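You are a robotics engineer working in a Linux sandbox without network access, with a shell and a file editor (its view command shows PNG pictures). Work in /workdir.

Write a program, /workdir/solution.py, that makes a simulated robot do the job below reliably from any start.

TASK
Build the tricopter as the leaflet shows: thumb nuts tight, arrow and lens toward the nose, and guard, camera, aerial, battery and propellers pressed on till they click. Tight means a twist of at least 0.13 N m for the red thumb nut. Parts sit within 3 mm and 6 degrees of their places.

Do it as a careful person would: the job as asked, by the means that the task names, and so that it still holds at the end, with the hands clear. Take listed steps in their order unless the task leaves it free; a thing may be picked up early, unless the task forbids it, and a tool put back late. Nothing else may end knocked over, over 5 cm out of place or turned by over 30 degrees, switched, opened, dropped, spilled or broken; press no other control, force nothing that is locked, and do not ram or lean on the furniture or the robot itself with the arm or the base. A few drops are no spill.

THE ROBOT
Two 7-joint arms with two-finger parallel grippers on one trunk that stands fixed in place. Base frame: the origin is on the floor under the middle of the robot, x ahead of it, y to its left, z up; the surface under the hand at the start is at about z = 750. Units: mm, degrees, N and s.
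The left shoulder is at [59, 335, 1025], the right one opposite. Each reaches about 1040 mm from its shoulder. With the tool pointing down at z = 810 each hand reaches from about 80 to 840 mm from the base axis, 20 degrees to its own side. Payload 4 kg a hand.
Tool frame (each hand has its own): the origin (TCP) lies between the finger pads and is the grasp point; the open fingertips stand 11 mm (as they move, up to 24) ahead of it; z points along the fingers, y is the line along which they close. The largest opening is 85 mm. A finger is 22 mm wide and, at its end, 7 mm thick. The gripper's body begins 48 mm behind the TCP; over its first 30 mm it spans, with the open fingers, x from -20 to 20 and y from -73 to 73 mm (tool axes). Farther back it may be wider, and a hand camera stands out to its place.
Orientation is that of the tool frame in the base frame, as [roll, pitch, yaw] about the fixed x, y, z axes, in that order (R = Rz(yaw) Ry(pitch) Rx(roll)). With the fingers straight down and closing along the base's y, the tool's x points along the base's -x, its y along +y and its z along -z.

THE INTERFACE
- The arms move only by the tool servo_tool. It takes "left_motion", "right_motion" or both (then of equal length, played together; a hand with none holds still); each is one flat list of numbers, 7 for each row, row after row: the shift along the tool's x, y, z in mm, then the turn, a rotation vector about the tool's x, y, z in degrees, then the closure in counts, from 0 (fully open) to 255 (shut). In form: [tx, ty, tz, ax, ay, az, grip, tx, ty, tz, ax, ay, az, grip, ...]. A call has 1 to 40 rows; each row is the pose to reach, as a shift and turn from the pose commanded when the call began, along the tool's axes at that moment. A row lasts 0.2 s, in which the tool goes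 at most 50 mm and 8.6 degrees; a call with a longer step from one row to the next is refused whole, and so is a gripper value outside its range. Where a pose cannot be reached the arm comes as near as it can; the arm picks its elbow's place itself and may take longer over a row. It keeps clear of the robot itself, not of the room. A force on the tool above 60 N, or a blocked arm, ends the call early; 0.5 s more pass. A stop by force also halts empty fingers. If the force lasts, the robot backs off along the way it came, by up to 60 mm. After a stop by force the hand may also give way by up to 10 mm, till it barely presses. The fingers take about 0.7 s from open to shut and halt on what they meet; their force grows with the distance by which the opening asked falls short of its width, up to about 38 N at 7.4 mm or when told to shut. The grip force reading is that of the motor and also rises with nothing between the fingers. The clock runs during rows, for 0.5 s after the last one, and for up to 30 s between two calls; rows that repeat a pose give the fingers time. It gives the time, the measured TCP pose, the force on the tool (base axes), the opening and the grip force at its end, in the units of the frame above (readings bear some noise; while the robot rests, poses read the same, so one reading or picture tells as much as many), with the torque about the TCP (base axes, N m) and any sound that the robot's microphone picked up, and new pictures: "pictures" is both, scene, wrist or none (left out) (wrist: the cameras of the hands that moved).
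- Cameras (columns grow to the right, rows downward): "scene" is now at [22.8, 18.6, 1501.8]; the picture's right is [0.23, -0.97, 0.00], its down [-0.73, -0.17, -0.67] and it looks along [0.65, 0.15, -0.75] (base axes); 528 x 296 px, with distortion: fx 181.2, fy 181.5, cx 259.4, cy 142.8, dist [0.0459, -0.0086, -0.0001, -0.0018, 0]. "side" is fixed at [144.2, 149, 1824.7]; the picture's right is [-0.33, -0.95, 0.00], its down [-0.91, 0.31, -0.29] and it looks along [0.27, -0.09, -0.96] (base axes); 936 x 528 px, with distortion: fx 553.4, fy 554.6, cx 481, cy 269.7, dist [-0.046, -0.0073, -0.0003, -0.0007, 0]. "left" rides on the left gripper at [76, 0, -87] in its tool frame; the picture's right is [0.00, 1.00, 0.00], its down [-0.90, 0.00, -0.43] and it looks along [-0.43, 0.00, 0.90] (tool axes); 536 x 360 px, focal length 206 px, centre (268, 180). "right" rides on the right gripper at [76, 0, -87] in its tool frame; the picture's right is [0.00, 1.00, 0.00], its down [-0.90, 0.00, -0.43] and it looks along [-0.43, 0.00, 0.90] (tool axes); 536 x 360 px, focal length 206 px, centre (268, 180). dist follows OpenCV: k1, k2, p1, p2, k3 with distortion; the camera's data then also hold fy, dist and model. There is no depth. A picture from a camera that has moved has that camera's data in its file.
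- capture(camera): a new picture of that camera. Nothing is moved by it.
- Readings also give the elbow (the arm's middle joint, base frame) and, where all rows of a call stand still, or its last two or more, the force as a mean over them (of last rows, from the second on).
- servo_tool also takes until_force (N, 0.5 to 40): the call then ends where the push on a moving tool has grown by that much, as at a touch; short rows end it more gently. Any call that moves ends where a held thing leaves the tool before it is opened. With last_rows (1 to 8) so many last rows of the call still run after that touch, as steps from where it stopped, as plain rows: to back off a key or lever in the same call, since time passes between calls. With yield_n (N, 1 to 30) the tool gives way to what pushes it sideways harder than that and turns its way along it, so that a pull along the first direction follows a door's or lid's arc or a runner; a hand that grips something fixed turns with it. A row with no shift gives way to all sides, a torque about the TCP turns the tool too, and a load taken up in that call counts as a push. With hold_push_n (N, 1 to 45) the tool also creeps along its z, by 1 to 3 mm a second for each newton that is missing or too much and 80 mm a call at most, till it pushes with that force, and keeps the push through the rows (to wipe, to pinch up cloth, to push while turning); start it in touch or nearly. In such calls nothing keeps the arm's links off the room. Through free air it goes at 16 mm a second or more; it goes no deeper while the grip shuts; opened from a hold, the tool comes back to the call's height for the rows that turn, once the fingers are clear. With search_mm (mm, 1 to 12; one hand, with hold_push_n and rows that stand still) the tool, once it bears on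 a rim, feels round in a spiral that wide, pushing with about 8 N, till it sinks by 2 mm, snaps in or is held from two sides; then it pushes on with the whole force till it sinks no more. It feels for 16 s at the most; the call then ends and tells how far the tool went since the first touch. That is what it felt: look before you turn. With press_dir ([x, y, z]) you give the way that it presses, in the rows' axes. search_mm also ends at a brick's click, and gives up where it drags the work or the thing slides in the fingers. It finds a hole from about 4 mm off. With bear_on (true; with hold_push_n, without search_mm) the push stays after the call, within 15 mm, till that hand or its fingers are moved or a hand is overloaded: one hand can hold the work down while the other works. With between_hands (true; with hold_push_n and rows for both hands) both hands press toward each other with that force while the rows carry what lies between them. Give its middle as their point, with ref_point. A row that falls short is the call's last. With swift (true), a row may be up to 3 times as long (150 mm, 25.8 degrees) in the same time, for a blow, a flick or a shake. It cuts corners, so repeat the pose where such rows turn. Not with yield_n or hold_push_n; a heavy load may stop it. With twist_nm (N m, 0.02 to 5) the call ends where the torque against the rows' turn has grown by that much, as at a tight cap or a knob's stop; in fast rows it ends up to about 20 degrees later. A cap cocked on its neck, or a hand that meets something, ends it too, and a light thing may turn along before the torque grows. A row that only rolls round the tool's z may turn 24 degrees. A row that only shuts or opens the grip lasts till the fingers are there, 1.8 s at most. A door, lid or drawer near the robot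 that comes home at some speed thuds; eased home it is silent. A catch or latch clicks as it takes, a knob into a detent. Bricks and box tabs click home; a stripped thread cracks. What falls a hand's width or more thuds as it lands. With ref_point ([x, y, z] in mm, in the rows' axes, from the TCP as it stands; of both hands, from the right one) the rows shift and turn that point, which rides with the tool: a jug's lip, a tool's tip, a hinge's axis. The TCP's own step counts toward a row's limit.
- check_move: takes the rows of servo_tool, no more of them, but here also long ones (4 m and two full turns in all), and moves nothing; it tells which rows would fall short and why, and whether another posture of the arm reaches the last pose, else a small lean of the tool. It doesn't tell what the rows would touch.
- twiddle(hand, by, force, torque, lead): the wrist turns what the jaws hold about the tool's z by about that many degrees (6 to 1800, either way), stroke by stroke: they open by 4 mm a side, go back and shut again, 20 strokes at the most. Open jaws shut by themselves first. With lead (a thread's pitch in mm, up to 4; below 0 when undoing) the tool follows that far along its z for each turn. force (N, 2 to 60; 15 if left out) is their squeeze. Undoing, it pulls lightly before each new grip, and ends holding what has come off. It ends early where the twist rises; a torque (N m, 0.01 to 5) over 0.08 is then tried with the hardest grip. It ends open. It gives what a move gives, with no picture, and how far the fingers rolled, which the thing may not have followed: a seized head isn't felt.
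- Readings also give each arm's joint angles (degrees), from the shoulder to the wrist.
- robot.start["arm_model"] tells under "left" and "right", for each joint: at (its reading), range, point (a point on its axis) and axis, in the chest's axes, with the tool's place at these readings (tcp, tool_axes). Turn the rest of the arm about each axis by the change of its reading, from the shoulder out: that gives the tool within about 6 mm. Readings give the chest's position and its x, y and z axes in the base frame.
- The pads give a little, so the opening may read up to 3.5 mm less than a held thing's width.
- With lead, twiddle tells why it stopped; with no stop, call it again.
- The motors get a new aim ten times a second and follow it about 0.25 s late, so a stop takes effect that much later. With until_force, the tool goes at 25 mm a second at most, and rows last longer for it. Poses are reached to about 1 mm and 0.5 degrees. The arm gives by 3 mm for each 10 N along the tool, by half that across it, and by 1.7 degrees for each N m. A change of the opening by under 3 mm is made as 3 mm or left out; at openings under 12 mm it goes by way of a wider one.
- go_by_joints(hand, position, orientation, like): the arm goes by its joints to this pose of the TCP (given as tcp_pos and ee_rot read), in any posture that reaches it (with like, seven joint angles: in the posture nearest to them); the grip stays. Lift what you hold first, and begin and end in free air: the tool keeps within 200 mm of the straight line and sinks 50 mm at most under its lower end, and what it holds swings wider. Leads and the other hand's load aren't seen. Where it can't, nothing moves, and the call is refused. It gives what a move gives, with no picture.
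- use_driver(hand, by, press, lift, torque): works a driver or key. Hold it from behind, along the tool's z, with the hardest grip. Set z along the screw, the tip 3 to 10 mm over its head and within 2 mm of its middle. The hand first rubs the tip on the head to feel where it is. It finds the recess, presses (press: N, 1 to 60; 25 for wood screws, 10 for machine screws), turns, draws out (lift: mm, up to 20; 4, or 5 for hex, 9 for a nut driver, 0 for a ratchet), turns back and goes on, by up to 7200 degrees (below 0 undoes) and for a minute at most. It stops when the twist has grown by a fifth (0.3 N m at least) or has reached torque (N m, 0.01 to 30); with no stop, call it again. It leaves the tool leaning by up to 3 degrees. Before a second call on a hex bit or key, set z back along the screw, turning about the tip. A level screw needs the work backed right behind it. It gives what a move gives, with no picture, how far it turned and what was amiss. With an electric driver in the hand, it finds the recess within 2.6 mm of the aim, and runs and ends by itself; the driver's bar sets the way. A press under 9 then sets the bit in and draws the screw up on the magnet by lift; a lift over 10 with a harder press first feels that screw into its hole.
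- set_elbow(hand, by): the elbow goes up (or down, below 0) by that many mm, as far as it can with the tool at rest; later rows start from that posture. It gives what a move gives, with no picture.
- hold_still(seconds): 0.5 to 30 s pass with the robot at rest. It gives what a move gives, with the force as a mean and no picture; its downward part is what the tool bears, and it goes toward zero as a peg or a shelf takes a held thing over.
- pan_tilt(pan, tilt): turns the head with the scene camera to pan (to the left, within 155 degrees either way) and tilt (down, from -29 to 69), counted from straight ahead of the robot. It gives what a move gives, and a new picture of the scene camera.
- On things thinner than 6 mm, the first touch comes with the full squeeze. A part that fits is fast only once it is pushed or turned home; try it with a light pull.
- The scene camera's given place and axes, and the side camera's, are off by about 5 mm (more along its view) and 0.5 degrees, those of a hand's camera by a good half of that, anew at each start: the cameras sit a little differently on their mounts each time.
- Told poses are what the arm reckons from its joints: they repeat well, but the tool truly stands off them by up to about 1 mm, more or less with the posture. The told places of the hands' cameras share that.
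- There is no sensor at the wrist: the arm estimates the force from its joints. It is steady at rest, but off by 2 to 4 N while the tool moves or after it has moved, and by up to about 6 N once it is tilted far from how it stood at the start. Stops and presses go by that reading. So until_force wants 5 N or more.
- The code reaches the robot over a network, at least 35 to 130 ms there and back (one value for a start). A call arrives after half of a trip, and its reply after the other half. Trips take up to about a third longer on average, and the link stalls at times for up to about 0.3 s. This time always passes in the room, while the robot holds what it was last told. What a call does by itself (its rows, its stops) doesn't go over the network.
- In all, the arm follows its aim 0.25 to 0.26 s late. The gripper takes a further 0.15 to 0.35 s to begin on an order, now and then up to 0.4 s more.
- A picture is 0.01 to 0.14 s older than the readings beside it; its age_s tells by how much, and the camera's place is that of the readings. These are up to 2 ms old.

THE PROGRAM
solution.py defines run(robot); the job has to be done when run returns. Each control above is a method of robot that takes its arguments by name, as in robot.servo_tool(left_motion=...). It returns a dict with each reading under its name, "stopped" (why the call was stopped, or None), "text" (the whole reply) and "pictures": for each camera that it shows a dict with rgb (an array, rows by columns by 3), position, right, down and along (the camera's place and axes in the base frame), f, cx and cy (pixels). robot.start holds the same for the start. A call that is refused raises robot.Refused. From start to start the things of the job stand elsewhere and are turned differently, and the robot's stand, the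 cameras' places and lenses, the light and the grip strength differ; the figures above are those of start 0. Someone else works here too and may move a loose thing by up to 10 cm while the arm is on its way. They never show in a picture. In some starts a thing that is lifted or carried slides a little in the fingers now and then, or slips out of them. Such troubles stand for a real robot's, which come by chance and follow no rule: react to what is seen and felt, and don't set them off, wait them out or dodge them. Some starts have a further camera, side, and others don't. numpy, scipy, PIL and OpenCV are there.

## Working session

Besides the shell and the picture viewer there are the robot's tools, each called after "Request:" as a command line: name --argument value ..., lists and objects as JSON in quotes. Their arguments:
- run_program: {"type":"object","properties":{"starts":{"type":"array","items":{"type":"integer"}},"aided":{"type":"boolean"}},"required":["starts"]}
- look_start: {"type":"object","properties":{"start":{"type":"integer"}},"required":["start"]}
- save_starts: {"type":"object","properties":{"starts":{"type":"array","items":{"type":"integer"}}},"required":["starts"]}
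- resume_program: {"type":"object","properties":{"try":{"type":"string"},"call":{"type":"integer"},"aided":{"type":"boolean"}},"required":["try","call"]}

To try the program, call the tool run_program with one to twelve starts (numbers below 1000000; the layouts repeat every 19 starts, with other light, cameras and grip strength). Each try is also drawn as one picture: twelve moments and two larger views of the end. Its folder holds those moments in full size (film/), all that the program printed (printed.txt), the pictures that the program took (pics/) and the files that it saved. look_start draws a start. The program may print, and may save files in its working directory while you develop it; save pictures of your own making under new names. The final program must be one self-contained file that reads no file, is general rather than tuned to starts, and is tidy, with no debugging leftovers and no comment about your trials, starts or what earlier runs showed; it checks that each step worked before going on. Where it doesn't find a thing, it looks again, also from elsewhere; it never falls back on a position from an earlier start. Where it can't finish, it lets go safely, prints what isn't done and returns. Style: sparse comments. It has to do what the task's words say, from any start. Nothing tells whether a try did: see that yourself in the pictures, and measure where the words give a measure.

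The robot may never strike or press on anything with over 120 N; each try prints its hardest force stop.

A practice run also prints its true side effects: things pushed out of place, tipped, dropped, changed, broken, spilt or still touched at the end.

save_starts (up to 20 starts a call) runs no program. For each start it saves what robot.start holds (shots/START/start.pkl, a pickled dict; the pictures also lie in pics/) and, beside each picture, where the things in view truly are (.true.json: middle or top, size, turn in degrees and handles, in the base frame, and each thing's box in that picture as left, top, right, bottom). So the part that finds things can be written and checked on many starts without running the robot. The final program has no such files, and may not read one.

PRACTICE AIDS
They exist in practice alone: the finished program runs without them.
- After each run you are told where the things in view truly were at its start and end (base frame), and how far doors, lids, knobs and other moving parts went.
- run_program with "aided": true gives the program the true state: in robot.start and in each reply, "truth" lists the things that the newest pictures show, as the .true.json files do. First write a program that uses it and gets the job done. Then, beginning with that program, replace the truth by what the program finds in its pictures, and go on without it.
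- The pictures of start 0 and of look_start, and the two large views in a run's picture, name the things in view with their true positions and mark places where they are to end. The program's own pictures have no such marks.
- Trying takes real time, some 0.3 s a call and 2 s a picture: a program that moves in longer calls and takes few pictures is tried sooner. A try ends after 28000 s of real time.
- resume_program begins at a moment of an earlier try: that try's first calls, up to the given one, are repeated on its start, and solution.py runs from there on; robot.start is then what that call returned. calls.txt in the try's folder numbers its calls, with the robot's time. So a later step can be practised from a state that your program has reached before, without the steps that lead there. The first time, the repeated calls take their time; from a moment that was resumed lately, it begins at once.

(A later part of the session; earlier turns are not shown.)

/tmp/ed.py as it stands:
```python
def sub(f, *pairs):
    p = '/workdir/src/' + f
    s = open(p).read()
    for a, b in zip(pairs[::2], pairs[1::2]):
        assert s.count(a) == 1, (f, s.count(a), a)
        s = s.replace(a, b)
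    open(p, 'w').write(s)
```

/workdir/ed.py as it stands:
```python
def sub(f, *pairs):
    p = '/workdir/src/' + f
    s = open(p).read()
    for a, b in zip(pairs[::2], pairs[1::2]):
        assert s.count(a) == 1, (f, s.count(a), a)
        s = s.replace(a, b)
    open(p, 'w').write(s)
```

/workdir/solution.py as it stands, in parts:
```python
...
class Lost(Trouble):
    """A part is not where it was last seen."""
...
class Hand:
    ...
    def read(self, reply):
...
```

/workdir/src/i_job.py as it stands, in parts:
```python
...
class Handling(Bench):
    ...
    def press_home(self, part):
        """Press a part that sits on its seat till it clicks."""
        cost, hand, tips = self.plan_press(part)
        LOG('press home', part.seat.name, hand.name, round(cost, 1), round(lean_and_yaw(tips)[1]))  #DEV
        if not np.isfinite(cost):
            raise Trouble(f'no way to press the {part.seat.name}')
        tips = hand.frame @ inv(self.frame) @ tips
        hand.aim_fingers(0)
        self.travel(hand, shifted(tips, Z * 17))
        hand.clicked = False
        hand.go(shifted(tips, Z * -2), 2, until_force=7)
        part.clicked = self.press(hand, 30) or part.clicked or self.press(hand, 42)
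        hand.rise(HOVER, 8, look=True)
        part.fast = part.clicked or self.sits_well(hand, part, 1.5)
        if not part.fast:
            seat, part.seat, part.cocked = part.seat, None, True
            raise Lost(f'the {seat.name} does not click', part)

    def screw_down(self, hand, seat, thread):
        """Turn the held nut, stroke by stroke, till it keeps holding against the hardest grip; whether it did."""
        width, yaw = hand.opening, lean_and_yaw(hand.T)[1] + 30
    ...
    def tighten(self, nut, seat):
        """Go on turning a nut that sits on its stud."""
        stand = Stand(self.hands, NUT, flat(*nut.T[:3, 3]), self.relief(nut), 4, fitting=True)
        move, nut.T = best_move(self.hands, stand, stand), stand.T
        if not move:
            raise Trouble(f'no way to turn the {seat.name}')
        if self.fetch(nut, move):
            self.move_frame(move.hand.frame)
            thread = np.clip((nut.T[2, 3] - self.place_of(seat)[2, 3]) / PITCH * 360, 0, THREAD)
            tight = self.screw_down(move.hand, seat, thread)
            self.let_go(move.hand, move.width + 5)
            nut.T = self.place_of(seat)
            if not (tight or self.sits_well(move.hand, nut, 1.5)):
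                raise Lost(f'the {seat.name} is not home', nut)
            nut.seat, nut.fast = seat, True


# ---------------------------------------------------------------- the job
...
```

Request:
run_program --starts '[62,63,64,65,66,67,68,69,70,71,72,73]'

```text
start 62: the program ran to its end; ended at 1484 s after 568 calls; force stops 0; side effects: none; picture: runs/034_start62/film.png
truly, at the start (base frame, mm): motor arm middle [459.0, 189.0, 768.0], turned -165.0 degrees; motor arm middle [472.0, 367.0, 768.0], turned -136.0 degrees; motor arm middle [562.0, 334.0, 768.0], turned -77.0 degrees; clamp plate middle [662.0, 234.0, 756.0], turned 90.0 degrees; damper sleeve middle [773.0, 2.0, 756.0], turned 171.0 degrees; damper sleeve middle [630.0, -167.0, 756.0], turned -90.0 degrees; damper sleeve middle [671.0, -166.0, 756.0], turned -166.0 degrees; damper sleeve middle [602.0, -61.0, 756.0], turned -95.0 degrees; flight board middle [662.0, -80.0, 764.0], turned -71.0 degrees; red thumb nut middle [565.0, 191.0, 757.0], turned -83.0 degrees; red thumb nut middle [701.0, 0.0, 757.0], turned -93.0 degrees; red thumb nut middle [758.0, 247.0, 757.0], turned 177.0 degrees; board guard middle [577.0, -136.0, 760.0], turned 155.0 degrees; small camera middle [465.0, -112.0, 760.0], turned -54.0 degrees; flight battery middle [783.0, -188.0, 759.0], turned 24.0 degrees; stub aerial middle [777.0, -66.0, 756.0], turned -3.0 degrees
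truly, at the end (base frame, mm): motor arm middle [602.0, 15.0, 768.0], turned -89.0 degrees; motor arm middle [536.0, 80.0, 769.0], turned 180.0 degrees; motor arm middle [600.0, 146.0, 768.0], turned 91.0 degrees; clamp plate middle [593.0, 80.0, 768.0], turned -90.0 degrees; damper sleeve middle [643.0, 64.0, 760.0], turned 95.0 degrees; damper sleeve middle [675.0, 64.0, 760.0], turned -75.0 degrees; damper sleeve middle [643.0, 96.0, 760.0], turned 161.0 degrees; damper sleeve middle [675.0, 96.0, 760.0], turned -78.0 degrees; flight board middle [659.0, 80.0, 770.0], turned -90.0 degrees; red thumb nut middle [601.0, 43.0, 773.0], turned -141.0 degrees; red thumb nut middle [601.0, 117.0, 773.0], turned 148.0 degrees; red thumb nut middle [564.0, 81.0, 773.0], turned 104.0 degrees; board guard middle [659.0, 80.0, 779.0], turned 180.0 degrees; small camera middle [714.0, 80.0, 765.0], turned -90.0 degrees; flight battery middle [604.0, 80.0, 775.0], turned -91.0 degrees; stub aerial middle [565.0, 49.0, 773.0], turned -17.0 degrees
the motor arm slipped
the tricopter is built

start 63: the program ran to its end; ended at 1513 s after 576 calls; force stops 0; side effects: none; picture: runs/034_start63/film.png
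truly, at the start (base frame, mm): motor arm middle [405.0, 236.0, 768.0], turned -114.0 degrees; motor arm middle [479.0, 265.0, 768.0], turned -92.0 degrees; motor arm middle [607.0, 134.0, 768.0], turned 97.0 degrees; clamp plate middle [682.0, 262.0, 756.0], turned -169.0 degrees; damper sleeve middle [458.0, -295.0, 756.0], turned 56.0 degrees; damper sleeve middle [506.0, -169.0, 756.0], turned 99.0 degrees; damper sleeve middle [360.0, -91.0, 756.0], turned 98.0 degrees; damper sleeve middle [582.0, -302.0, 756.0], turned 6.0 degrees; flight board middle [673.0, -159.0, 764.0], turned -51.0 degrees; red thumb nut middle [543.0, 111.0, 757.0], turned 178.0 degrees; red thumb nut middle [418.0, 88.0, 757.0], turned 126.0 degrees; red thumb nut middle [694.0, 109.0, 757.0], turned -135.0 degrees; board guard middle [539.0, -234.0, 760.0], turned 58.0 degrees; small camera middle [442.0, -68.0, 760.0], turned -16.0 degrees; flight battery middle [729.0, -23.0, 759.0], turned -179.0 degrees; stub aerial middle [392.0, -176.0, 756.0], turned -71.0 degrees
truly, at the end (base frame, mm): motor arm middle [486.0, -19.0, 769.0], turned 180.0 degrees; motor arm middle [552.0, 46.0, 768.0], turned 90.0 degrees; motor arm middle [552.0, -85.0, 768.0], turned -90.0 degrees; clamp plate middle [544.0, -19.0, 768.0], turned -90.0 degrees; damper sleeve middle [593.0, -3.0, 760.0], turned 168.0 degrees; damper sleeve middle [626.0, -4.0, 760.0], turned 112.0 degrees; damper sleeve middle [593.0, -35.0, 760.0], turned 70.0 degrees; damper sleeve middle [625.0, -35.0, 760.0], turned 57.0 degrees; flight board middle [610.0, -19.0, 770.0], turned -90.0 degrees; red thumb nut middle [552.0, 18.0, 773.0], turned 127.0 degrees; red thumb nut middle [514.0, -19.0, 773.0], turned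 63.0 degrees; red thumb nut middle [551.0, -56.0, 773.0], turned 151.0 degrees; board guard middle [609.0, -20.0, 779.0], turned 0.0 degrees; small camera middle [664.0, -20.0, 765.0], turned -90.0 degrees; flight battery middle [555.0, -20.0, 775.0], turned 89.0 degrees; stub aerial middle [515.0, -51.0, 773.0], turned 27.0 degrees
the sleeve slipped
the sleeve slipped
the sleeve was left to settle
the sleeve was left to settle
the tricopter is built

start 64: the program ran to its end; ended at 1371 s after 537 calls; force stops 0; side effects: none; picture: runs/034_start64/film.png
truly, at the start (base frame, mm): motor arm middle [379.0, 227.0, 768.0], turned 98.0 degrees; motor arm middle [427.0, 368.0, 768.0], turned -76.0 degrees; motor arm middle [566.0, 223.0, 768.0], turned 107.0 degrees; clamp plate middle [694.0, 227.0, 756.0], turned 73.0 degrees; damper sleeve middle [564.0, -138.0, 756.0], turned 58.0 degrees; damper sleeve middle [754.0, -84.0, 756.0], turned -162.0 degrees; damper sleeve middle [762.0, 312.0, 756.0], turned 10.0 degrees; damper sleeve middle [694.0, -122.0, 756.0], turned 85.0 degrees; flight board middle [568.0, -48.0, 764.0], turned -111.0 degrees; red thumb nut middle [585.0, 365.0, 757.0], turned -139.0 degrees; red thumb nut middle [466.0, 233.0, 757.0], turned 115.0 degrees; red thumb nut middle [655.0, 386.0, 757.0], turned -107.0 degrees; board guard middle [643.0, -46.0, 760.0], turned -16.0 degrees; small camera middle [476.0, -41.0, 760.0], turned 23.0 degrees; flight battery middle [513.0, -207.0, 759.0], turned -110.0 degrees; stub aerial middle [442.0, 49.0, 756.0], turned -84.0 degrees
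truly, at the end (base frame, mm): motor arm middle [552.0, 16.0, 768.0], turned -89.0 degrees; motor arm middle [486.0, 80.0, 769.0], turned -179.0 degrees; motor arm middle [551.0, 146.0, 768.0], turned 90.0 degrees; clamp plate middle [543.0, 81.0, 768.0], turned -90.0 degrees; damper sleeve middle [626.0, 64.0, 760.0], turned 73.0 degrees; damper sleeve middle [626.0, 97.0, 760.0], turned -145.0 degrees; damper sleeve middle [593.0, 97.0, 760.0], turned -111.0 degrees; damper sleeve middle [593.0, 64.0, 760.0], turned 70.0 degrees; flight board middle [610.0, 81.0, 770.0], turned -90.0 degrees; red thumb nut middle [551.0, 44.0, 773.0], turned 149.0 degrees; red thumb nut middle [551.0, 118.0, 773.0], turned 51.0 degrees; red thumb nut middle [514.0, 81.0, 773.0], turned -179.0 degrees; board guard middle [609.0, 80.0, 779.0], turned 0.0 degrees; small camera middle [664.0, 80.0, 765.0], turned -90.0 degrees; flight battery middle [554.0, 81.0, 775.0], turned -90.0 degrees; stub aerial middle [515.0, 49.0, 773.0], turned -76.0 degrees
the tricopter is built

start 65: the program ran to its end; ended at 1291 s after 512 calls; force stops 0; side effects: none; picture: runs/034_start65/film.png
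truly, at the start (base frame, mm): motor arm middle [540.0, 209.0, 768.0], turned 159.0 degrees; motor arm middle [527.0, 320.0, 768.0], turned 60.0 degrees; motor arm middle [371.0, 126.0, 768.0], turned -81.0 degrees; clamp plate middle [832.0, 325.0, 756.0], turned 47.0 degrees; damper sleeve middle [617.0, -42.0, 756.0], turned 7.0 degrees; damper sleeve middle [400.0, -139.0, 756.0], turned -151.0 degrees; damper sleeve middle [610.0, -147.0, 756.0], turned 51.0 degrees; damper sleeve middle [687.0, -56.0, 756.0], turned -51.0 degrees; flight board middle [719.0, -118.0, 764.0], turned -68.0 degrees; red thumb nut middle [631.0, 217.0, 757.0], turned 124.0 degrees; red thumb nut middle [449.0, 218.0, 757.0], turned -39.0 degrees; red thumb nut middle [717.0, 78.0, 757.0], turned 155.0 degrees; board guard middle [528.0, -169.0, 760.0], turned -138.0 degrees; small camera middle [444.0, 99.0, 760.0], turned 108.0 degrees; flight battery middle [626.0, -252.0, 759.0], turned -103.0 degrees; stub aerial middle [460.0, -71.0, 756.0], turned 116.0 degrees
truly, at the end (base frame, mm): motor arm middle [550.0, 146.0, 768.0], turned 91.0 degrees; motor arm middle [551.0, 15.0, 768.0], turned -89.0 degrees; motor arm middle [486.0, 80.0, 769.0], turned -180.0 degrees; clamp plate middle [543.0, 81.0, 768.0], turned -90.0 degrees; damper sleeve middle [625.0, 96.0, 760.0], turned 51.0 degrees; damper sleeve middle [625.0, 64.0, 760.0], turned -122.0 degrees; damper sleeve middle [593.0, 64.0, 760.0], turned 36.0 degrees; damper sleeve middle [593.0, 96.0, 760.0], turned -66.0 degrees; flight board middle [609.0, 80.0, 770.0], turned -90.0 degrees; red thumb nut middle [551.0, 44.0, 773.0], turned 63.0 degrees; red thumb nut middle [514.0, 81.0, 773.0], turned -52.0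 degrees; red thumb nut middle [551.0, 118.0, 773.0], turned 95.0 degrees; board guard middle [609.0, 80.0, 779.0], turned 180.0 degrees; small camera middle [663.0, 80.0, 765.0], turned -90.0 degrees; flight battery middle [554.0, 81.0, 775.0], turned -91.0 degrees; stub aerial middle [515.0, 49.0, 773.0], turned -2.0 degrees
the tricopter is built

start 66: the program ran to its end; ended at 1378 s after 525 calls; force stops 0; side effects: none; picture: runs/034_start66/film.png
truly, at the start (base frame, mm): motor arm middle [427.0, 174.0, 768.0], turned -83.0 degrees; motor arm middle [734.0, 253.0, 768.0], turned -94.0 degrees; motor arm middle [629.0, 153.0, 768.0], turned -58.0 degrees; clamp plate middle [580.0, 300.0, 756.0], turned 47.0 degrees; damper sleeve middle [742.0, -274.0, 756.0], turned -84.0 degrees; damper sleeve middle [527.0, 154.0, 756.0], turned -103.0 degrees; damper sleeve middle [739.0, 70.0, 756.0], turned 132.0 degrees; damper sleeve middle [741.0, -99.0, 756.0], turned -139.0 degrees; flight board middle [696.0, -155.0, 764.0], turned -64.0 degrees; red thumb nut middle [443.0, 77.0, 757.0], turned 147.0 degrees; red thumb nut middle [473.0, 312.0, 757.0], turned 29.0 degrees; red thumb nut middle [657.0, -83.0, 757.0], turned -155.0 degrees; board guard middle [487.0, -284.0, 760.0], turned 23.0 degrees; small camera middle [741.0, -212.0, 760.0], turned -95.0 degrees; flight battery middle [601.0, -212.0, 759.0], turned -92.0 degrees; stub aerial middle [622.0, -265.0, 756.0], turned 165.0 degrees
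truly, at the end (base frame, mm): motor arm middle [552.0, -35.0, 768.0], turned -89.0 degrees; motor arm middle [486.0, 31.0, 769.0], turned -180.0 degrees; motor arm middle [551.0, 96.0, 768.0], turned 90.0 degrees; clamp plate middle [543.0, 31.0, 768.0], turned -90.0 degrees; damper sleeve middle [625.0, 46.0, 760.0], turned -54.0 degrees; damper sleeve middle [625.0, 14.0, 760.0], turned -101.0 degrees; damper sleeve middle [593.0, 14.0, 760.0], turned 144.0 degrees; damper sleeve middle [593.0, 46.0, 760.0], turned -138.0 degrees; flight board middle [609.0, 30.0, 770.0], turned -91.0 degrees; red thumb nut middle [552.0, 67.0, 773.0], turned 118.0 degrees; red thumb nut middle [514.0, 30.0, 773.0], turned -46.0 degrees; red thumb nut middle [551.0, -7.0, 773.0], turned 177.0 degrees; board guard middle [609.0, 30.0, 779.0], turned 0.0 degrees; small camera middle [664.0, 30.0, 765.0], turned -91.0 degrees; flight battery middle [554.0, 31.0, 775.0], turned -90.0 degrees; stub aerial middle [515.0, -2.0, 773.0], turned -4.0 degrees
the clamp plate slipped
the tricopter is built

start 67: the program ran to its end; ended at 1293 s after 506 calls; force stops 0; side effects: none; picture: runs/034_start67/film.png
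truly, at the start (base frame, mm): motor arm middle [358.0, 211.0, 768.0], turned 35.0 degrees; motor arm middle [344.0, 20.0, 768.0], turned 100.0 degrees; motor arm middle [503.0, 184.0, 768.0], turned -149.0 degrees; clamp plate middle [646.0, 278.0, 756.0], turned 177.0 degrees; damper sleeve middle [341.0, -227.0, 756.0], turned -4.0 degrees; damper sleeve middle [384.0, -175.0, 756.0], turned 90.0 degrees; damper sleeve middle [329.0, -151.0, 756.0], turned 103.0 degrees; damper sleeve middle [659.0, 103.0, 756.0], turned -135.0 degrees; flight board middle [622.0, -162.0, 764.0], turned -116.0 degrees; red thumb nut middle [458.0, 282.0, 757.0], turned 67.0 degrees; red thumb nut middle [700.0, 104.0, 757.0], turned 6.0 degrees; red thumb nut middle [367.0, -100.0, 757.0], turned -12.0 degrees; board guard middle [674.0, 23.0, 760.0], turned -106.0 degrees; small camera middle [477.0, -259.0, 760.0], turned 72.0 degrees; flight battery middle [451.0, -164.0, 759.0], turned 151.0 degrees; stub aerial middle [506.0, -152.0, 756.0], turned 85.0 degrees
truly, at the end (base frame, mm): motor arm middle [502.0, -85.0, 768.0], turned -90.0 degrees; motor arm middle [436.0, -21.0, 769.0], turned -179.0 degrees; motor arm middle [500.0, 45.0, 768.0], turned 91.0 degrees; clamp plate middle [493.0, -20.0, 768.0], turned -90.0 degrees; damper sleeve middle [544.0, -36.0, 760.0], turned -18.0 degrees; damper sleeve middle [543.0, -4.0, 760.0], turned -15.0 degrees; damper sleeve middle [576.0, -35.0, 760.0], turned 103.0 degrees; damper sleeve middle [575.0, -3.0, 760.0], turned -150.0 degrees; flight board middle [560.0, -19.0, 770.0], turned -90.0 degrees; red thumb nut middle [501.0, 17.0, 773.0], turned -7.0 degrees; red thumb nut middle [464.0, -20.0, 773.0], turned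 -78.0 degrees; red thumb nut middle [502.0, -57.0, 773.0], turned -40.0 degrees; board guard middle [559.0, -20.0, 779.0], turned -90.0 degrees; small camera middle [614.0, -19.0, 765.0], turned -90.0 degrees; flight battery middle [504.0, -19.0, 775.0], turned 91.0 degrees; stub aerial middle [466.0, -52.0, 773.0], turned -105.0 degrees
the tricopter is built

start 68: the program ran to its end; ended at 1238 s after 500 calls; force stops 0; side effects: none; picture: runs/034_start68/film.png
truly, at the start (base frame, mm): motor arm middle [380.0, 244.0, 768.0], turned 83.0 degrees; motor arm middle [464.0, 227.0, 768.0], turned 82.0 degrees; motor arm middle [522.0, 345.0, 768.0], turned 96.0 degrees; clamp plate middle [651.0, 372.0, 756.0], turned 56.0 degrees; damper sleeve middle [657.0, -153.0, 756.0], turned -52.0 degrees; damper sleeve middle [566.0, -43.0, 756.0], turned 10.0 degrees; damper sleeve middle [751.0, -239.0, 756.0], turned 19.0 degrees; damper sleeve middle [598.0, -46.0, 756.0], turned 154.0 degrees; flight board middle [764.0, -105.0, 764.0], turned -81.0 degrees; red thumb nut middle [421.0, 340.0, 757.0], turned 79.0 degrees; red thumb nut middle [734.0, 45.0, 757.0], turned 19.0 degrees; red thumb nut middle [605.0, 162.0, 757.0], turned 108.0 degrees; board guard middle [535.0, -240.0, 760.0], turned 104.0 degrees; small camera middle [705.0, -227.0, 760.0], turned -54.0 degrees; flight battery middle [663.0, -74.0, 759.0], turned 0.0 degrees; stub aerial middle [686.0, -8.0, 756.0], turned 151.0 degrees
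truly, at the end (base frame, mm): motor arm middle [485.0, 81.0, 769.0], turned -179.0 degrees; motor arm middle [551.0, 16.0, 768.0], turned -90.0 degrees; motor arm middle [549.0, 146.0, 768.0], turned 92.0 degrees; clamp plate middle [542.0, 81.0, 768.0], turned -90.0 degrees; damper sleeve middle [625.0, 64.0, 760.0], turned -36.0 degrees; damper sleeve middle [592.0, 65.0, 760.0], turned 24.0 degrees; damper sleeve middle [592.0, 97.0, 760.0], turned 32.0 degrees; damper sleeve middle [624.0, 96.0, 760.0], turned 169.0 degrees; flight board middle [609.0, 80.0, 770.0], turned -90.0 degrees; red thumb nut middle [514.0, 81.0, 773.0], turned 4.0 degrees; red thumb nut middle [551.0, 118.0, 773.0], turned 41.0 degrees; red thumb nut middle [551.0, 44.0, 773.0], turned 48.0 degrees; board guard middle [609.0, 81.0, 779.0], turned 90.0 degrees; small camera middle [663.0, 81.0, 765.0], turned -90.0 degrees; flight battery middle [553.0, 81.0, 775.0], turned -90.0 degrees; stub aerial middle [515.0, 49.0, 773.0], turned 14.0 degrees
the tricopter is built

start 69: the program ran to its end; ended at 1367 s after 524 calls; force stops 0; side effects: none; picture: runs/034_start69/film.png
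truly, at the start (base frame, mm): motor arm middle [380.0, 254.0, 768.0], turned 77.0 degrees; motor arm middle [579.0, 212.0, 768.0], turned -88.0 degrees; motor arm middle [670.0, 172.0, 768.0], turned 116.0 degrees; clamp plate middle [491.0, 191.0, 756.0], turned 98.0 degrees; damper sleeve middle [625.0, -135.0, 756.0], turned 158.0 degrees; damper sleeve middle [609.0, 103.0, 756.0], turned -2.0 degrees; damper sleeve middle [427.0, -58.0, 756.0], turned 37.0 degrees; damper sleeve middle [460.0, 75.0, 756.0], turned 3.0 degrees; flight board middle [572.0, -181.0, 764.0], turned -123.0 degrees; red thumb nut middle [544.0, 306.0, 757.0], turned -121.0 degrees; red thumb nut middle [672.0, 260.0, 757.0], turned 84.0 degrees; red thumb nut middle [455.0, 294.0, 757.0], turned -17.0 degrees; board guard middle [588.0, -297.0, 760.0], turned 62.0 degrees; small camera middle [702.0, -60.0, 760.0], turned -4.0 degrees; flight battery middle [476.0, -247.0, 759.0], turned 85.0 degrees; stub aerial middle [612.0, -63.0, 756.0], turned 55.0 degrees
truly, at the end (base frame, mm): motor arm middle [486.0, 31.0, 769.0], turned 180.0 degrees; motor arm middle [552.0, -35.0, 768.0], turned -89.0 degrees; motor arm middle [551.0, 95.0, 768.0], turned 90.0 degrees; clamp plate middle [543.0, 30.0, 768.0], turned -90.0 degrees; damper sleeve middle [594.0, 46.0, 760.0], turned 158.0 degrees; damper sleeve middle [625.0, 14.0, 760.0], turned -1.0 degrees; damper sleeve middle [625.0, 46.0, 760.0], turned 51.0 degrees; damper sleeve middle [593.0, 14.0, 760.0], turned -26.0 degrees; flight board middle [609.0, 30.0, 770.0], turned -90.0 degrees; red thumb nut middle [552.0, 67.0, 773.0], turned 160.0 degrees; red thumb nut middle [514.0, 31.0, 773.0], turned 53.0 degrees;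 red thumb nut middle [551.0, -7.0, 773.0], turned -88.0 degrees; board guard middle [609.0, 30.0, 779.0], turned 0.0 degrees; small camera middle [664.0, 30.0, 765.0], turned -90.0 degrees; flight battery middle [554.0, 30.0, 775.0], turned 90.0 degrees; stub aerial middle [515.0, -1.0, 773.0], turned -15.0 degrees
no sleeve in sight
the tricopter is built

start 70: the program ran to its end; ended at 1338 s after 518 calls; force stops 0; side effects: none; picture: runs/034_start70/film.png
truly, at the start (base frame, mm): motor arm middle [420.0, 263.0, 768.0], turned -171.0 degrees; motor arm middle [497.0, 410.0, 768.0], turned -67.0 degrees; motor arm middle [582.0, 273.0, 768.0], turned -88.0 degrees; clamp plate middle [718.0, 388.0, 756.0], turned -156.0 degrees; damper sleeve middle [713.0, 271.0, 756.0], turned 83.0 degrees; damper sleeve middle [442.0, -201.0, 756.0], turned -118.0 degrees; damper sleeve middle [657.0, 296.0, 756.0], turned 26.0 degrees; damper sleeve middle [503.0, 32.0, 756.0], turned 96.0 degrees; flight board middle [741.0, 0.0, 764.0], turned -54.0 degrees; red thumb nut middle [764.0, 293.0, 757.0], turned 3.0 degrees; red thumb nut middle [629.0, 378.0, 757.0], turned 128.0 degrees; red thumb nut middle [520.0, 227.0, 757.0], turned -180.0 degrees; board guard middle [636.0, -206.0, 760.0], turned -68.0 degrees; small camera middle [387.0, -210.0, 760.0], turned 118.0 degrees; flight battery middle [582.0, 9.0, 759.0], turned -162.0 degrees; stub aerial middle [457.0, -39.0, 756.0], turned -47.0 degrees
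truly, at the end (base frame, mm): motor arm middle [486.0, 130.0, 769.0], turned -179.0 degrees; motor arm middle [552.0, 65.0, 768.0], turned -89.0 degrees; motor arm middle [552.0, 196.0, 768.0], turned 89.0 degrees; clamp plate middle [543.0, 130.0, 768.0], turned -90.0 degrees; damper sleeve middle [593.0, 115.0, 760.0], turned 124.0 degrees; damper sleeve middle [625.0, 147.0, 760.0], turned 11.0 degrees; damper sleeve middle [593.0, 147.0, 760.0], turned 125.0 degrees; flight board middle [609.0, 131.0, 770.0], turned -90.0 degrees; red thumb nut middle [514.0, 131.0, 773.0], turned -12.0 degrees; red thumb nut middle [551.0, 168.0, 773.0], turned 68.0 degrees; red thumb nut middle [551.0, 94.0, 773.0], turned 105.0 degrees; board guard middle [609.0, 131.0, 779.0], turned 1.0 degrees; small camera middle [664.0, 130.0, 765.0], turned -90.0 degrees; flight battery middle [554.0, 130.0, 775.0], turned -90.0 degrees; stub aerial middle [515.0, 99.0, 773.0], turned 14.0 degrees; green propeller middle [553.0, 26.0, 786.0], turned 90.0 degrees
the tricopter is built

start 71: the program ran to its end; ended at 1436 s after 545 calls; force stops 0; side effects: none; picture: runs/034_start71/film.png
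truly, at the start (base frame, mm): motor arm middle [571.0, 104.0, 768.0], turned -17.0 degrees; motor arm middle [471.0, 14.0, 768.0], turned -176.0 degrees; motor arm middle [455.0, 236.0, 768.0], turned -22.0 degrees; clamp plate middle [610.0, 213.0, 756.0], turned 176.0 degrees; damper sleeve middle [565.0, 38.0, 756.0], turned 142.0 degrees; damper sleeve middle [746.0, -106.0, 756.0], turned 147.0 degrees; damper sleeve middle [694.0, 90.0, 756.0], turned -114.0 degrees; damper sleeve middle [787.0, -306.0, 756.0], turned 86.0 degrees; flight board middle [672.0, -214.0, 764.0], turned -91.0 degrees; red thumb nut middle [614.0, -172.0, 757.0], turned -155.0 degrees; red thumb nut middle [762.0, 221.0, 757.0], turned 122.0 degrees; red thumb nut middle [424.0, 123.0, 757.0], turned 158.0 degrees; board guard middle [617.0, -393.0, 760.0], turned 121.0 degrees; small camera middle [453.0, -153.0, 760.0], turned 17.0 degrees; flight battery middle [731.0, 17.0, 759.0], turned -10.0 degrees; stub aerial middle [506.0, -158.0, 756.0], turned -64.0 degrees
truly, at the end (base frame, mm): motor arm middle [552.0, -135.0, 768.0], turned -89.0 degrees; motor arm middle [486.0, -70.0, 769.0], turned 180.0 degrees; motor arm middle [552.0, -4.0, 768.0], turned 89.0 degrees; clamp plate middle [544.0, -70.0, 768.0], turned -90.0 degrees; damper sleeve middle [593.0, -53.0, 760.0], turned 171.0 degrees; damper sleeve middle [625.0, -85.0, 760.0], turned 116.0 degrees; damper sleeve middle [625.0, -53.0, 760.0], turned -125.0 degrees; damper sleeve middle [594.0, -85.0, 760.0], turned 87.0 degrees; flight board middle [610.0, -69.0, 770.0], turned -90.0 degrees; red thumb nut middle [514.0, -70.0, 773.0], turned 179.0 degrees; red thumb nut middle [552.0, -107.0, 773.0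], turned 34.0 degrees; red thumb nut middle [551.0, -33.0, 773.0], turned 97.0 degrees; board guard middle [609.0, -69.0, 779.0], turned 90.0 degrees; small camera middle [664.0, -69.0, 765.0], turned -90.0 degrees; flight battery middle [555.0, -70.0, 775.0], turned -90.0 degrees; stub aerial middle [516.0, -102.0, 773.0], turned -16.0 degrees
the motor arm is not where it was
the tricopter is built

start 72: the program ran to its end; ended at 1373 s after 525 calls; force stops 0; side effects: none; picture: runs/034_start72/film.png
truly, at the start (base frame, mm): motor arm middle [453.0, 373.0, 768.0], turned -82.0 degrees; motor arm middle [515.0, 320.0, 768.0], turned -88.0 degrees; motor arm middle [582.0, 353.0, 768.0], turned -72.0 degrees; clamp plate middle [689.0, 218.0, 756.0], turned -108.0 degrees; damper sleeve middle [433.0, -71.0, 756.0], turned -129.0 degrees; damper sleeve middle [662.0, -75.0, 756.0], turned -130.0 degrees; damper sleeve middle [895.0, -195.0, 756.0], turned 158.0 degrees; damper sleeve middle [811.0, -230.0, 756.0], turned -165.0 degrees; flight board middle [749.0, -163.0, 764.0], turned -117.0 degrees; red thumb nut middle [767.0, 314.0, 757.0], turned -121.0 degrees; red thumb nut middle [663.0, 365.0, 757.0], turned -42.0 degrees; red thumb nut middle [769.0, 70.0, 757.0], turned 112.0 degrees; board guard middle [631.0, -190.0, 760.0], turned -105.0 degrees; small camera middle [741.0, -62.0, 760.0], turned -119.0 degrees; flight battery middle [494.0, -239.0, 759.0], turned -24.0 degrees; stub aerial middle [472.0, 49.0, 756.0], turned 52.0 degrees
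truly, at the end (base frame, mm): motor arm middle [536.0, 80.0, 769.0], turned -179.0 degrees; motor arm middle [602.0, 15.0, 768.0], turned -89.0 degrees; motor arm middle [601.0, 145.0, 768.0], turned 90.0 degrees; clamp plate middle [593.0, 80.0, 768.0], turned -90.0 degrees; damper sleeve middle [675.0, 96.0, 760.0], turned -114.0 degrees; damper sleeve middle [675.0, 64.0, 760.0], turned -131.0 degrees; damper sleeve middle [643.0, 64.0, 760.0], turned -96.0 degrees; damper sleeve middle [643.0, 96.0, 760.0], turned -163.0 degrees; flight board middle [660.0, 80.0, 770.0], turned -90.0 degrees; red thumb nut middle [564.0, 80.0, 773.0], turned 125.0 degrees; red thumb nut middle [601.0, 43.0, 773.0], turned -117.0 degrees; red thumb nut middle [602.0, 117.0, 773.0], turned -36.0 degrees; board guard middle [659.0, 80.0, 779.0], turned 180.0 degrees; small camera middle [714.0, 80.0, 765.0], turned -91.0 degrees; flight battery middle [604.0, 80.0, 775.0], turned -89.0 degrees; stub aerial middle [565.0, 48.0, 773.0], turned 133.0 degrees
the tricopter is built

start 73: the program ran to its end; ended at 1390 s after 524 calls; force stops 0; side effects: none; picture: runs/034_start73/film.png
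truly, at the start (base frame, mm): motor arm middle [330.0, 305.0, 768.0], turned -77.0 degrees; motor arm middle [351.0, 93.0, 768.0], turned 120.0 degrees; motor arm middle [629.0, 192.0, 768.0], turned -10.0 degrees; clamp plate middle [499.0, 206.0, 756.0], turned -30.0 degrees; damper sleeve middle [681.0, -76.0, 756.0], turned 157.0 degrees; damper sleeve middle [530.0, -60.0, 756.0], turned -52.0 degrees; damper sleeve middle [448.0, -60.0, 756.0], turned 116.0 degrees; damper sleeve middle [398.0, -220.0, 756.0], turned 77.0 degrees; flight board middle [585.0, -205.0, 764.0], turned -82.0 degrees; red thumb nut middle [331.0, 214.0, 757.0], turned 163.0 degrees; red thumb nut middle [623.0, -54.0, 757.0], turned 166.0 degrees; red thumb nut middle [584.0, 113.0, 757.0], turned 17.0 degrees; board guard middle [480.0, -256.0, 760.0], turned 13.0 degrees; small camera middle [655.0, -288.0, 760.0], turned -37.0 degrees; flight battery middle [624.0, -131.0, 759.0], turned -40.0 degrees; stub aerial middle [515.0, -107.0, 756.0], turned -167.0 degrees
truly, at the end (base frame, mm): motor arm middle [436.0, 30.0, 769.0], turned 180.0 degrees; motor arm middle [501.0, 96.0, 768.0], turned 90.0 degrees; motor arm middle [501.0, -35.0, 768.0], turned -89.0 degrees; clamp plate middle [493.0, 30.0, 768.0], turned -90.0 degrees; damper sleeve middle [543.0, 15.0, 760.0], turned -51.0 degrees; damper sleeve middle [575.0, 47.0, 760.0], turned -37.0 degrees; damper sleeve middle [575.0, 15.0, 760.0], turned 101.0 degrees; damper sleeve middle [543.0, 47.0, 760.0], turned 63.0 degrees; flight board middle [559.0, 30.0, 770.0], turned -90.0 degrees; red thumb nut middle [501.0, -6.0, 773.0], turned 117.0 degrees; red thumb nut middle [501.0, 68.0, 773.0], turned 145.0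 degrees; red thumb nut middle [464.0, 31.0, 773.0], turned -13.0 degrees; board guard middle [559.0, 31.0, 779.0], turned 0.0 degrees; small camera middle [614.0, 31.0, 765.0], turned -90.0 degrees; flight battery middle [504.0, 30.0, 775.0], turned -90.0 degrees; stub aerial middle [465.0, -1.0, 773.0], turned 18.0 degrees
the tricopter is built
```

View /workdir/runs/034_start70/film.png

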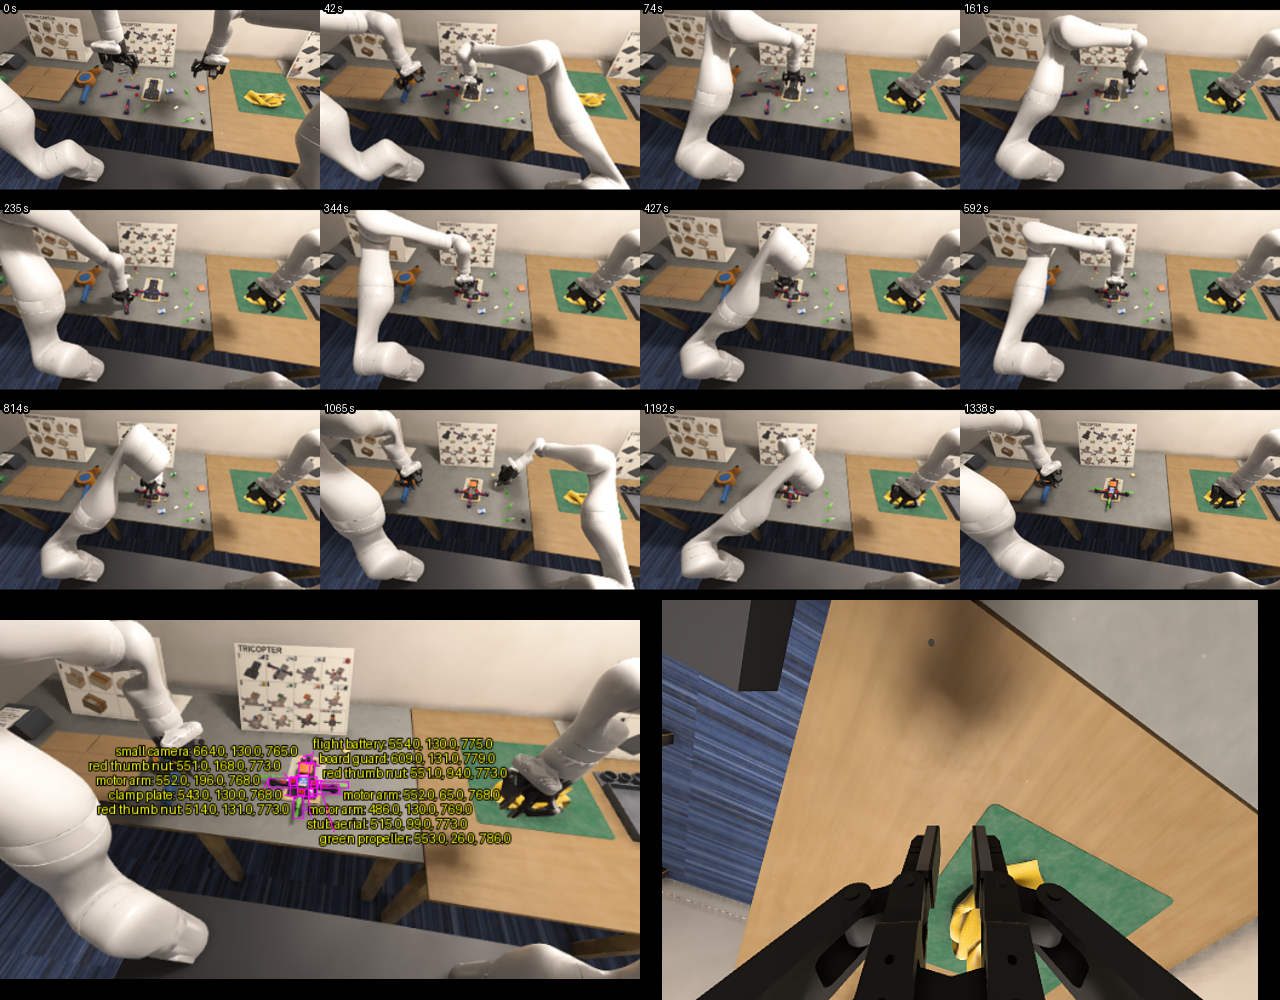

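```bash
cd /workdir; ls runs/034_start70 runs/034_start70/film; tail -5 runs/034_start70/calls.txt; grep -c "" runs/034_start70/calls.txt; grep -i "snap\|click" runs/034_start70/calls.txt | head -3; ls runs/034_start70/pics | tail -8; python -c "
from PIL import Image
import glob
for f in sorted(glob.glob('runs/034_start70/film/*'))[-3:]: print(f, Image.open(f).size)
print(Image.open('runs/034_start70/film.png').size)"
```

```text
runs/034_start70:
calls.txt
film
film.png
pics
printed.txt
solution.py

runs/034_start70/film:
00_0s.png
01_42s.png
02_74s.png
03_161s.png
04_235s.png
05_344s.png
06_427s.png
07_592s.png
08_814s.png
09_1065s.png
10_1192s.png
11_1338s.png
514 1329.0 s servo_tool
515 1331.7 s servo_tool
516 1333.9 s servo_tool
517 1336.6 s servo_tool
518 1338.4 s servo_tool
518
557_left.json
557_left.png
560_left.json
560_left.png
564_left.json
564_left.png
569_left.json
569_left.png
runs/034_start70/film/09_1065s.png (640, 400)
runs/034_start70/film/10_1192s.png (640, 400)
runs/034_start70/film/11_1338s.png (640, 400)
(1280, 1000)
```

```bash
cd /workdir && cat > check_end.py <<'EOF'
import numpy as np
def run(robot):
    seen={}
    def note(r):
        for t in r.get('truth') or []: seen[(t['name'],tuple(t['centre']))]=t
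    note(robot.start)
    for cam in ('scene','side'):
        try: note(robot.capture(camera=cam))
        except Exception: pass
    plate=[c for (n,c) in seen if 'plate' in n or 'battery' in n]
    x,y=plate[0][:2]
    h='left' if y>0 else 'right'
    s=1 if h=='left' else -1
    for p,yaw in (((x-60,y+s*40,930),180),((x+40,y+s*130,900),180+s*90),((x-40,y-s*90,900),180),((x-130,y,880),180)):
        if sum('propeller' in n for n,_ in seen)>=3 and sum('sleeve' in n for n,_ in seen)>=4: break
        try:
            robot.go_by_joints(hand=h,position=list(map(float,p)),orientation=[180,0,yaw],like=[0,20,0,105,0,55,90])
            note(robot.capture(camera=h))
        except robot.Refused as e: print('refused',str(e)[:60])
    print('PROPS',[(c,t['tilt'],t['foot_top_z']) for (n,c),t in seen.items() if 'propeller' in n])
    print('SLEEVES',[c for (n,c),t in seen.items() if 'sleeve' in n], 'max tilt', max(t['tilt'] for t in seen.values()))
EOF
cp check_end.py solution.py; for s in 62 63 64 65 66 67 68 69 70 71 72 73; do echo -n "$s:$(grep -c '' runs/034_start$s/calls.txt) "; done
```

```text
62:568 63:576 64:537 65:512 66:525 67:506 68:500 69:524 70:518 71:545 72:525 73:524 
```

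Request:
resume_program --try "034_start70" --call 518 --aided true

```text
start 70: the program ran to its end; ended at 1351 s after 10 calls; force stops 0; side effects: none; picture: runs/035_start70/film.png
truly, at the start (base frame, mm): motor arm middle [420.0, 263.0, 768.0], turned -171.0 degrees; motor arm middle [497.0, 410.0, 768.0], turned -67.0 degrees; motor arm middle [582.0, 273.0, 768.0], turned -88.0 degrees; clamp plate middle [718.0, 388.0, 756.0], turned -156.0 degrees; damper sleeve middle [713.0, 271.0, 756.0], turned 83.0 degrees; damper sleeve middle [442.0, -201.0, 756.0], turned -118.0 degrees; damper sleeve middle [657.0, 296.0, 756.0], turned 26.0 degrees; damper sleeve middle [503.0, 32.0, 756.0], turned 96.0 degrees; flight board middle [741.0, 0.0, 764.0], turned -54.0 degrees; red thumb nut middle [764.0, 293.0, 757.0], turned 3.0 degrees; red thumb nut middle [629.0, 378.0, 757.0], turned 128.0 degrees; red thumb nut middle [520.0, 227.0, 757.0], turned -180.0 degrees; board guard middle [636.0, -206.0, 760.0], turned -68.0 degrees; small camera middle [387.0, -210.0, 760.0], turned 118.0 degrees; flight battery middle [582.0, 9.0, 759.0], turned -162.0 degrees; stub aerial middle [457.0, -39.0, 756.0], turned -47.0 degrees
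truly, at the end (base frame, mm): motor arm middle [486.0, 130.0, 769.0], turned -179.0 degrees; motor arm middle [552.0, 65.0, 768.0], turned -89.0 degrees; motor arm middle [552.0, 196.0, 768.0], turned 89.0 degrees; clamp plate middle [543.0, 130.0, 768.0], turned -90.0 degrees; red thumb nut middle [514.0, 131.0, 773.0], turned -12.0 degrees; red thumb nut middle [551.0, 168.0, 773.0], turned 68.0 degrees; red thumb nut middle [551.0, 94.0, 773.0], turned 105.0 degrees; board guard middle [609.0, 131.0, 779.0], turned 1.0 degrees; small camera middle [664.0, 130.0, 765.0], turned -90.0 degrees; flight battery middle [554.0, 130.0, 775.0], turned -90.0 degrees; stub aerial middle [515.0, 99.0, 773.0], turned 14.0 degrees; green propeller middle [553.0, 26.0, 786.0], turned 90.0 degrees; green propeller middle [446.0, 129.0, 786.0], turned -179.0 degrees; green propeller middle [552.0, 235.0, 786.0], turned -90.0 degrees; tricopter hub middle [588.0, 131.0, 764.0], turned -90.0 degrees; yellow duster middle [595.0, -613.0, 774.0], its own corners [[552.0, -629.0, 753.0], [629.0, -688.0, 753.0], [594.0, -669.0, 842.0], [604.0, -478.0, 754.0]], 22% lying open
PROPS []
SLEEVES [(625.0, 115.0, 760.0), (593.0, 115.0, 760.0), (625.0, 147.0, 760.0), (593.0, 147.0, 760.0)] max tilt 0
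```

```bash
cd /workdir && cp final_v2.py solution.py
```

```text
(no output)
```

```bash
cd /workdir && cat > /tmp/e3.py <<'EOF'
from ed import sub
sub('i_job.py', '''            raise Lost(f'the {seat.name} does not click', part)
''', '''            raise Lost(f'the {seat.name} does not click', part)
        if not part.clicked:
            print(f'the {part.seat.name} looks home, but no click was heard')
''', '''                raise Lost(f'the {seat.name} is not home', nut)
''', '''                raise Lost(f'the {seat.name} is not home', nut)
            if not tight:
                print(f'the {seat.name} looks home, but its twist was not felt')
''')
EOF
PYTHONPATH=/workdir python /tmp/e3.py && ./build.sh final && cp solution.py final_v3.py && diff final_v2.py final_v3.py; awk 'length>120' solution.py | wc -l
python - <<'EOF'
import ast,collections
t=ast.parse(open('/workdir/solution.py').read())
used=collections.Counter()
for n in ast.walk(t):
    if isinstance(n,ast.Name) and isinstance(n.ctx,ast.Load): used[n.id]+=1
    if isinstance(n,ast.Attribute) and isinstance(n.ctx,ast.Load): used[n.attr]+=1
defs=[n.name for n in ast.walk(t) if isinstance(n,(ast.FunctionDef,ast.ClassDef))]
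defs+=[x.id for n in t.body if isinstance(n,ast.Assign) for tg in n.targets for x in ast.walk(tg) if isinstance(x,ast.Name)]
defs+=[a.asname or a.name for n in t.body if isinstance(n,(ast.Import,ast.ImportFrom)) for a in n.names]
print('unused:',[d for d in defs if not used[d] and not d.startswith('__')])
EOF
python - <<'EOF'
from PIL import Image, ImageDraw
import glob
M=Image.new('RGB',(4*402,3*270))
for i,s in enumerate(range(62,74)):
    f=sorted(glob.glob(f'/workdir/runs/034_start{s}/pics/*.png'))[-1]
    im=Image.open(f).convert('RGB').resize((402,270),Image.LANCZOS); ImageDraw.Draw(im).text((4,4),str(s),fill='yellow'); M.paste(im,(i%4*402,i//4*270))
M.save('/tmp/a.png')
EOF
```

```text
2135 solution.py
1824a1825,1826
>         if not part.clicked:
>             print(f'the {part.seat.name} looks home, but no click was heard')
1899a1902,1903
>             if not tight:
>                 print(f'the {seat.name} looks home, but its twist was not felt')
0
unused: ['run']
```

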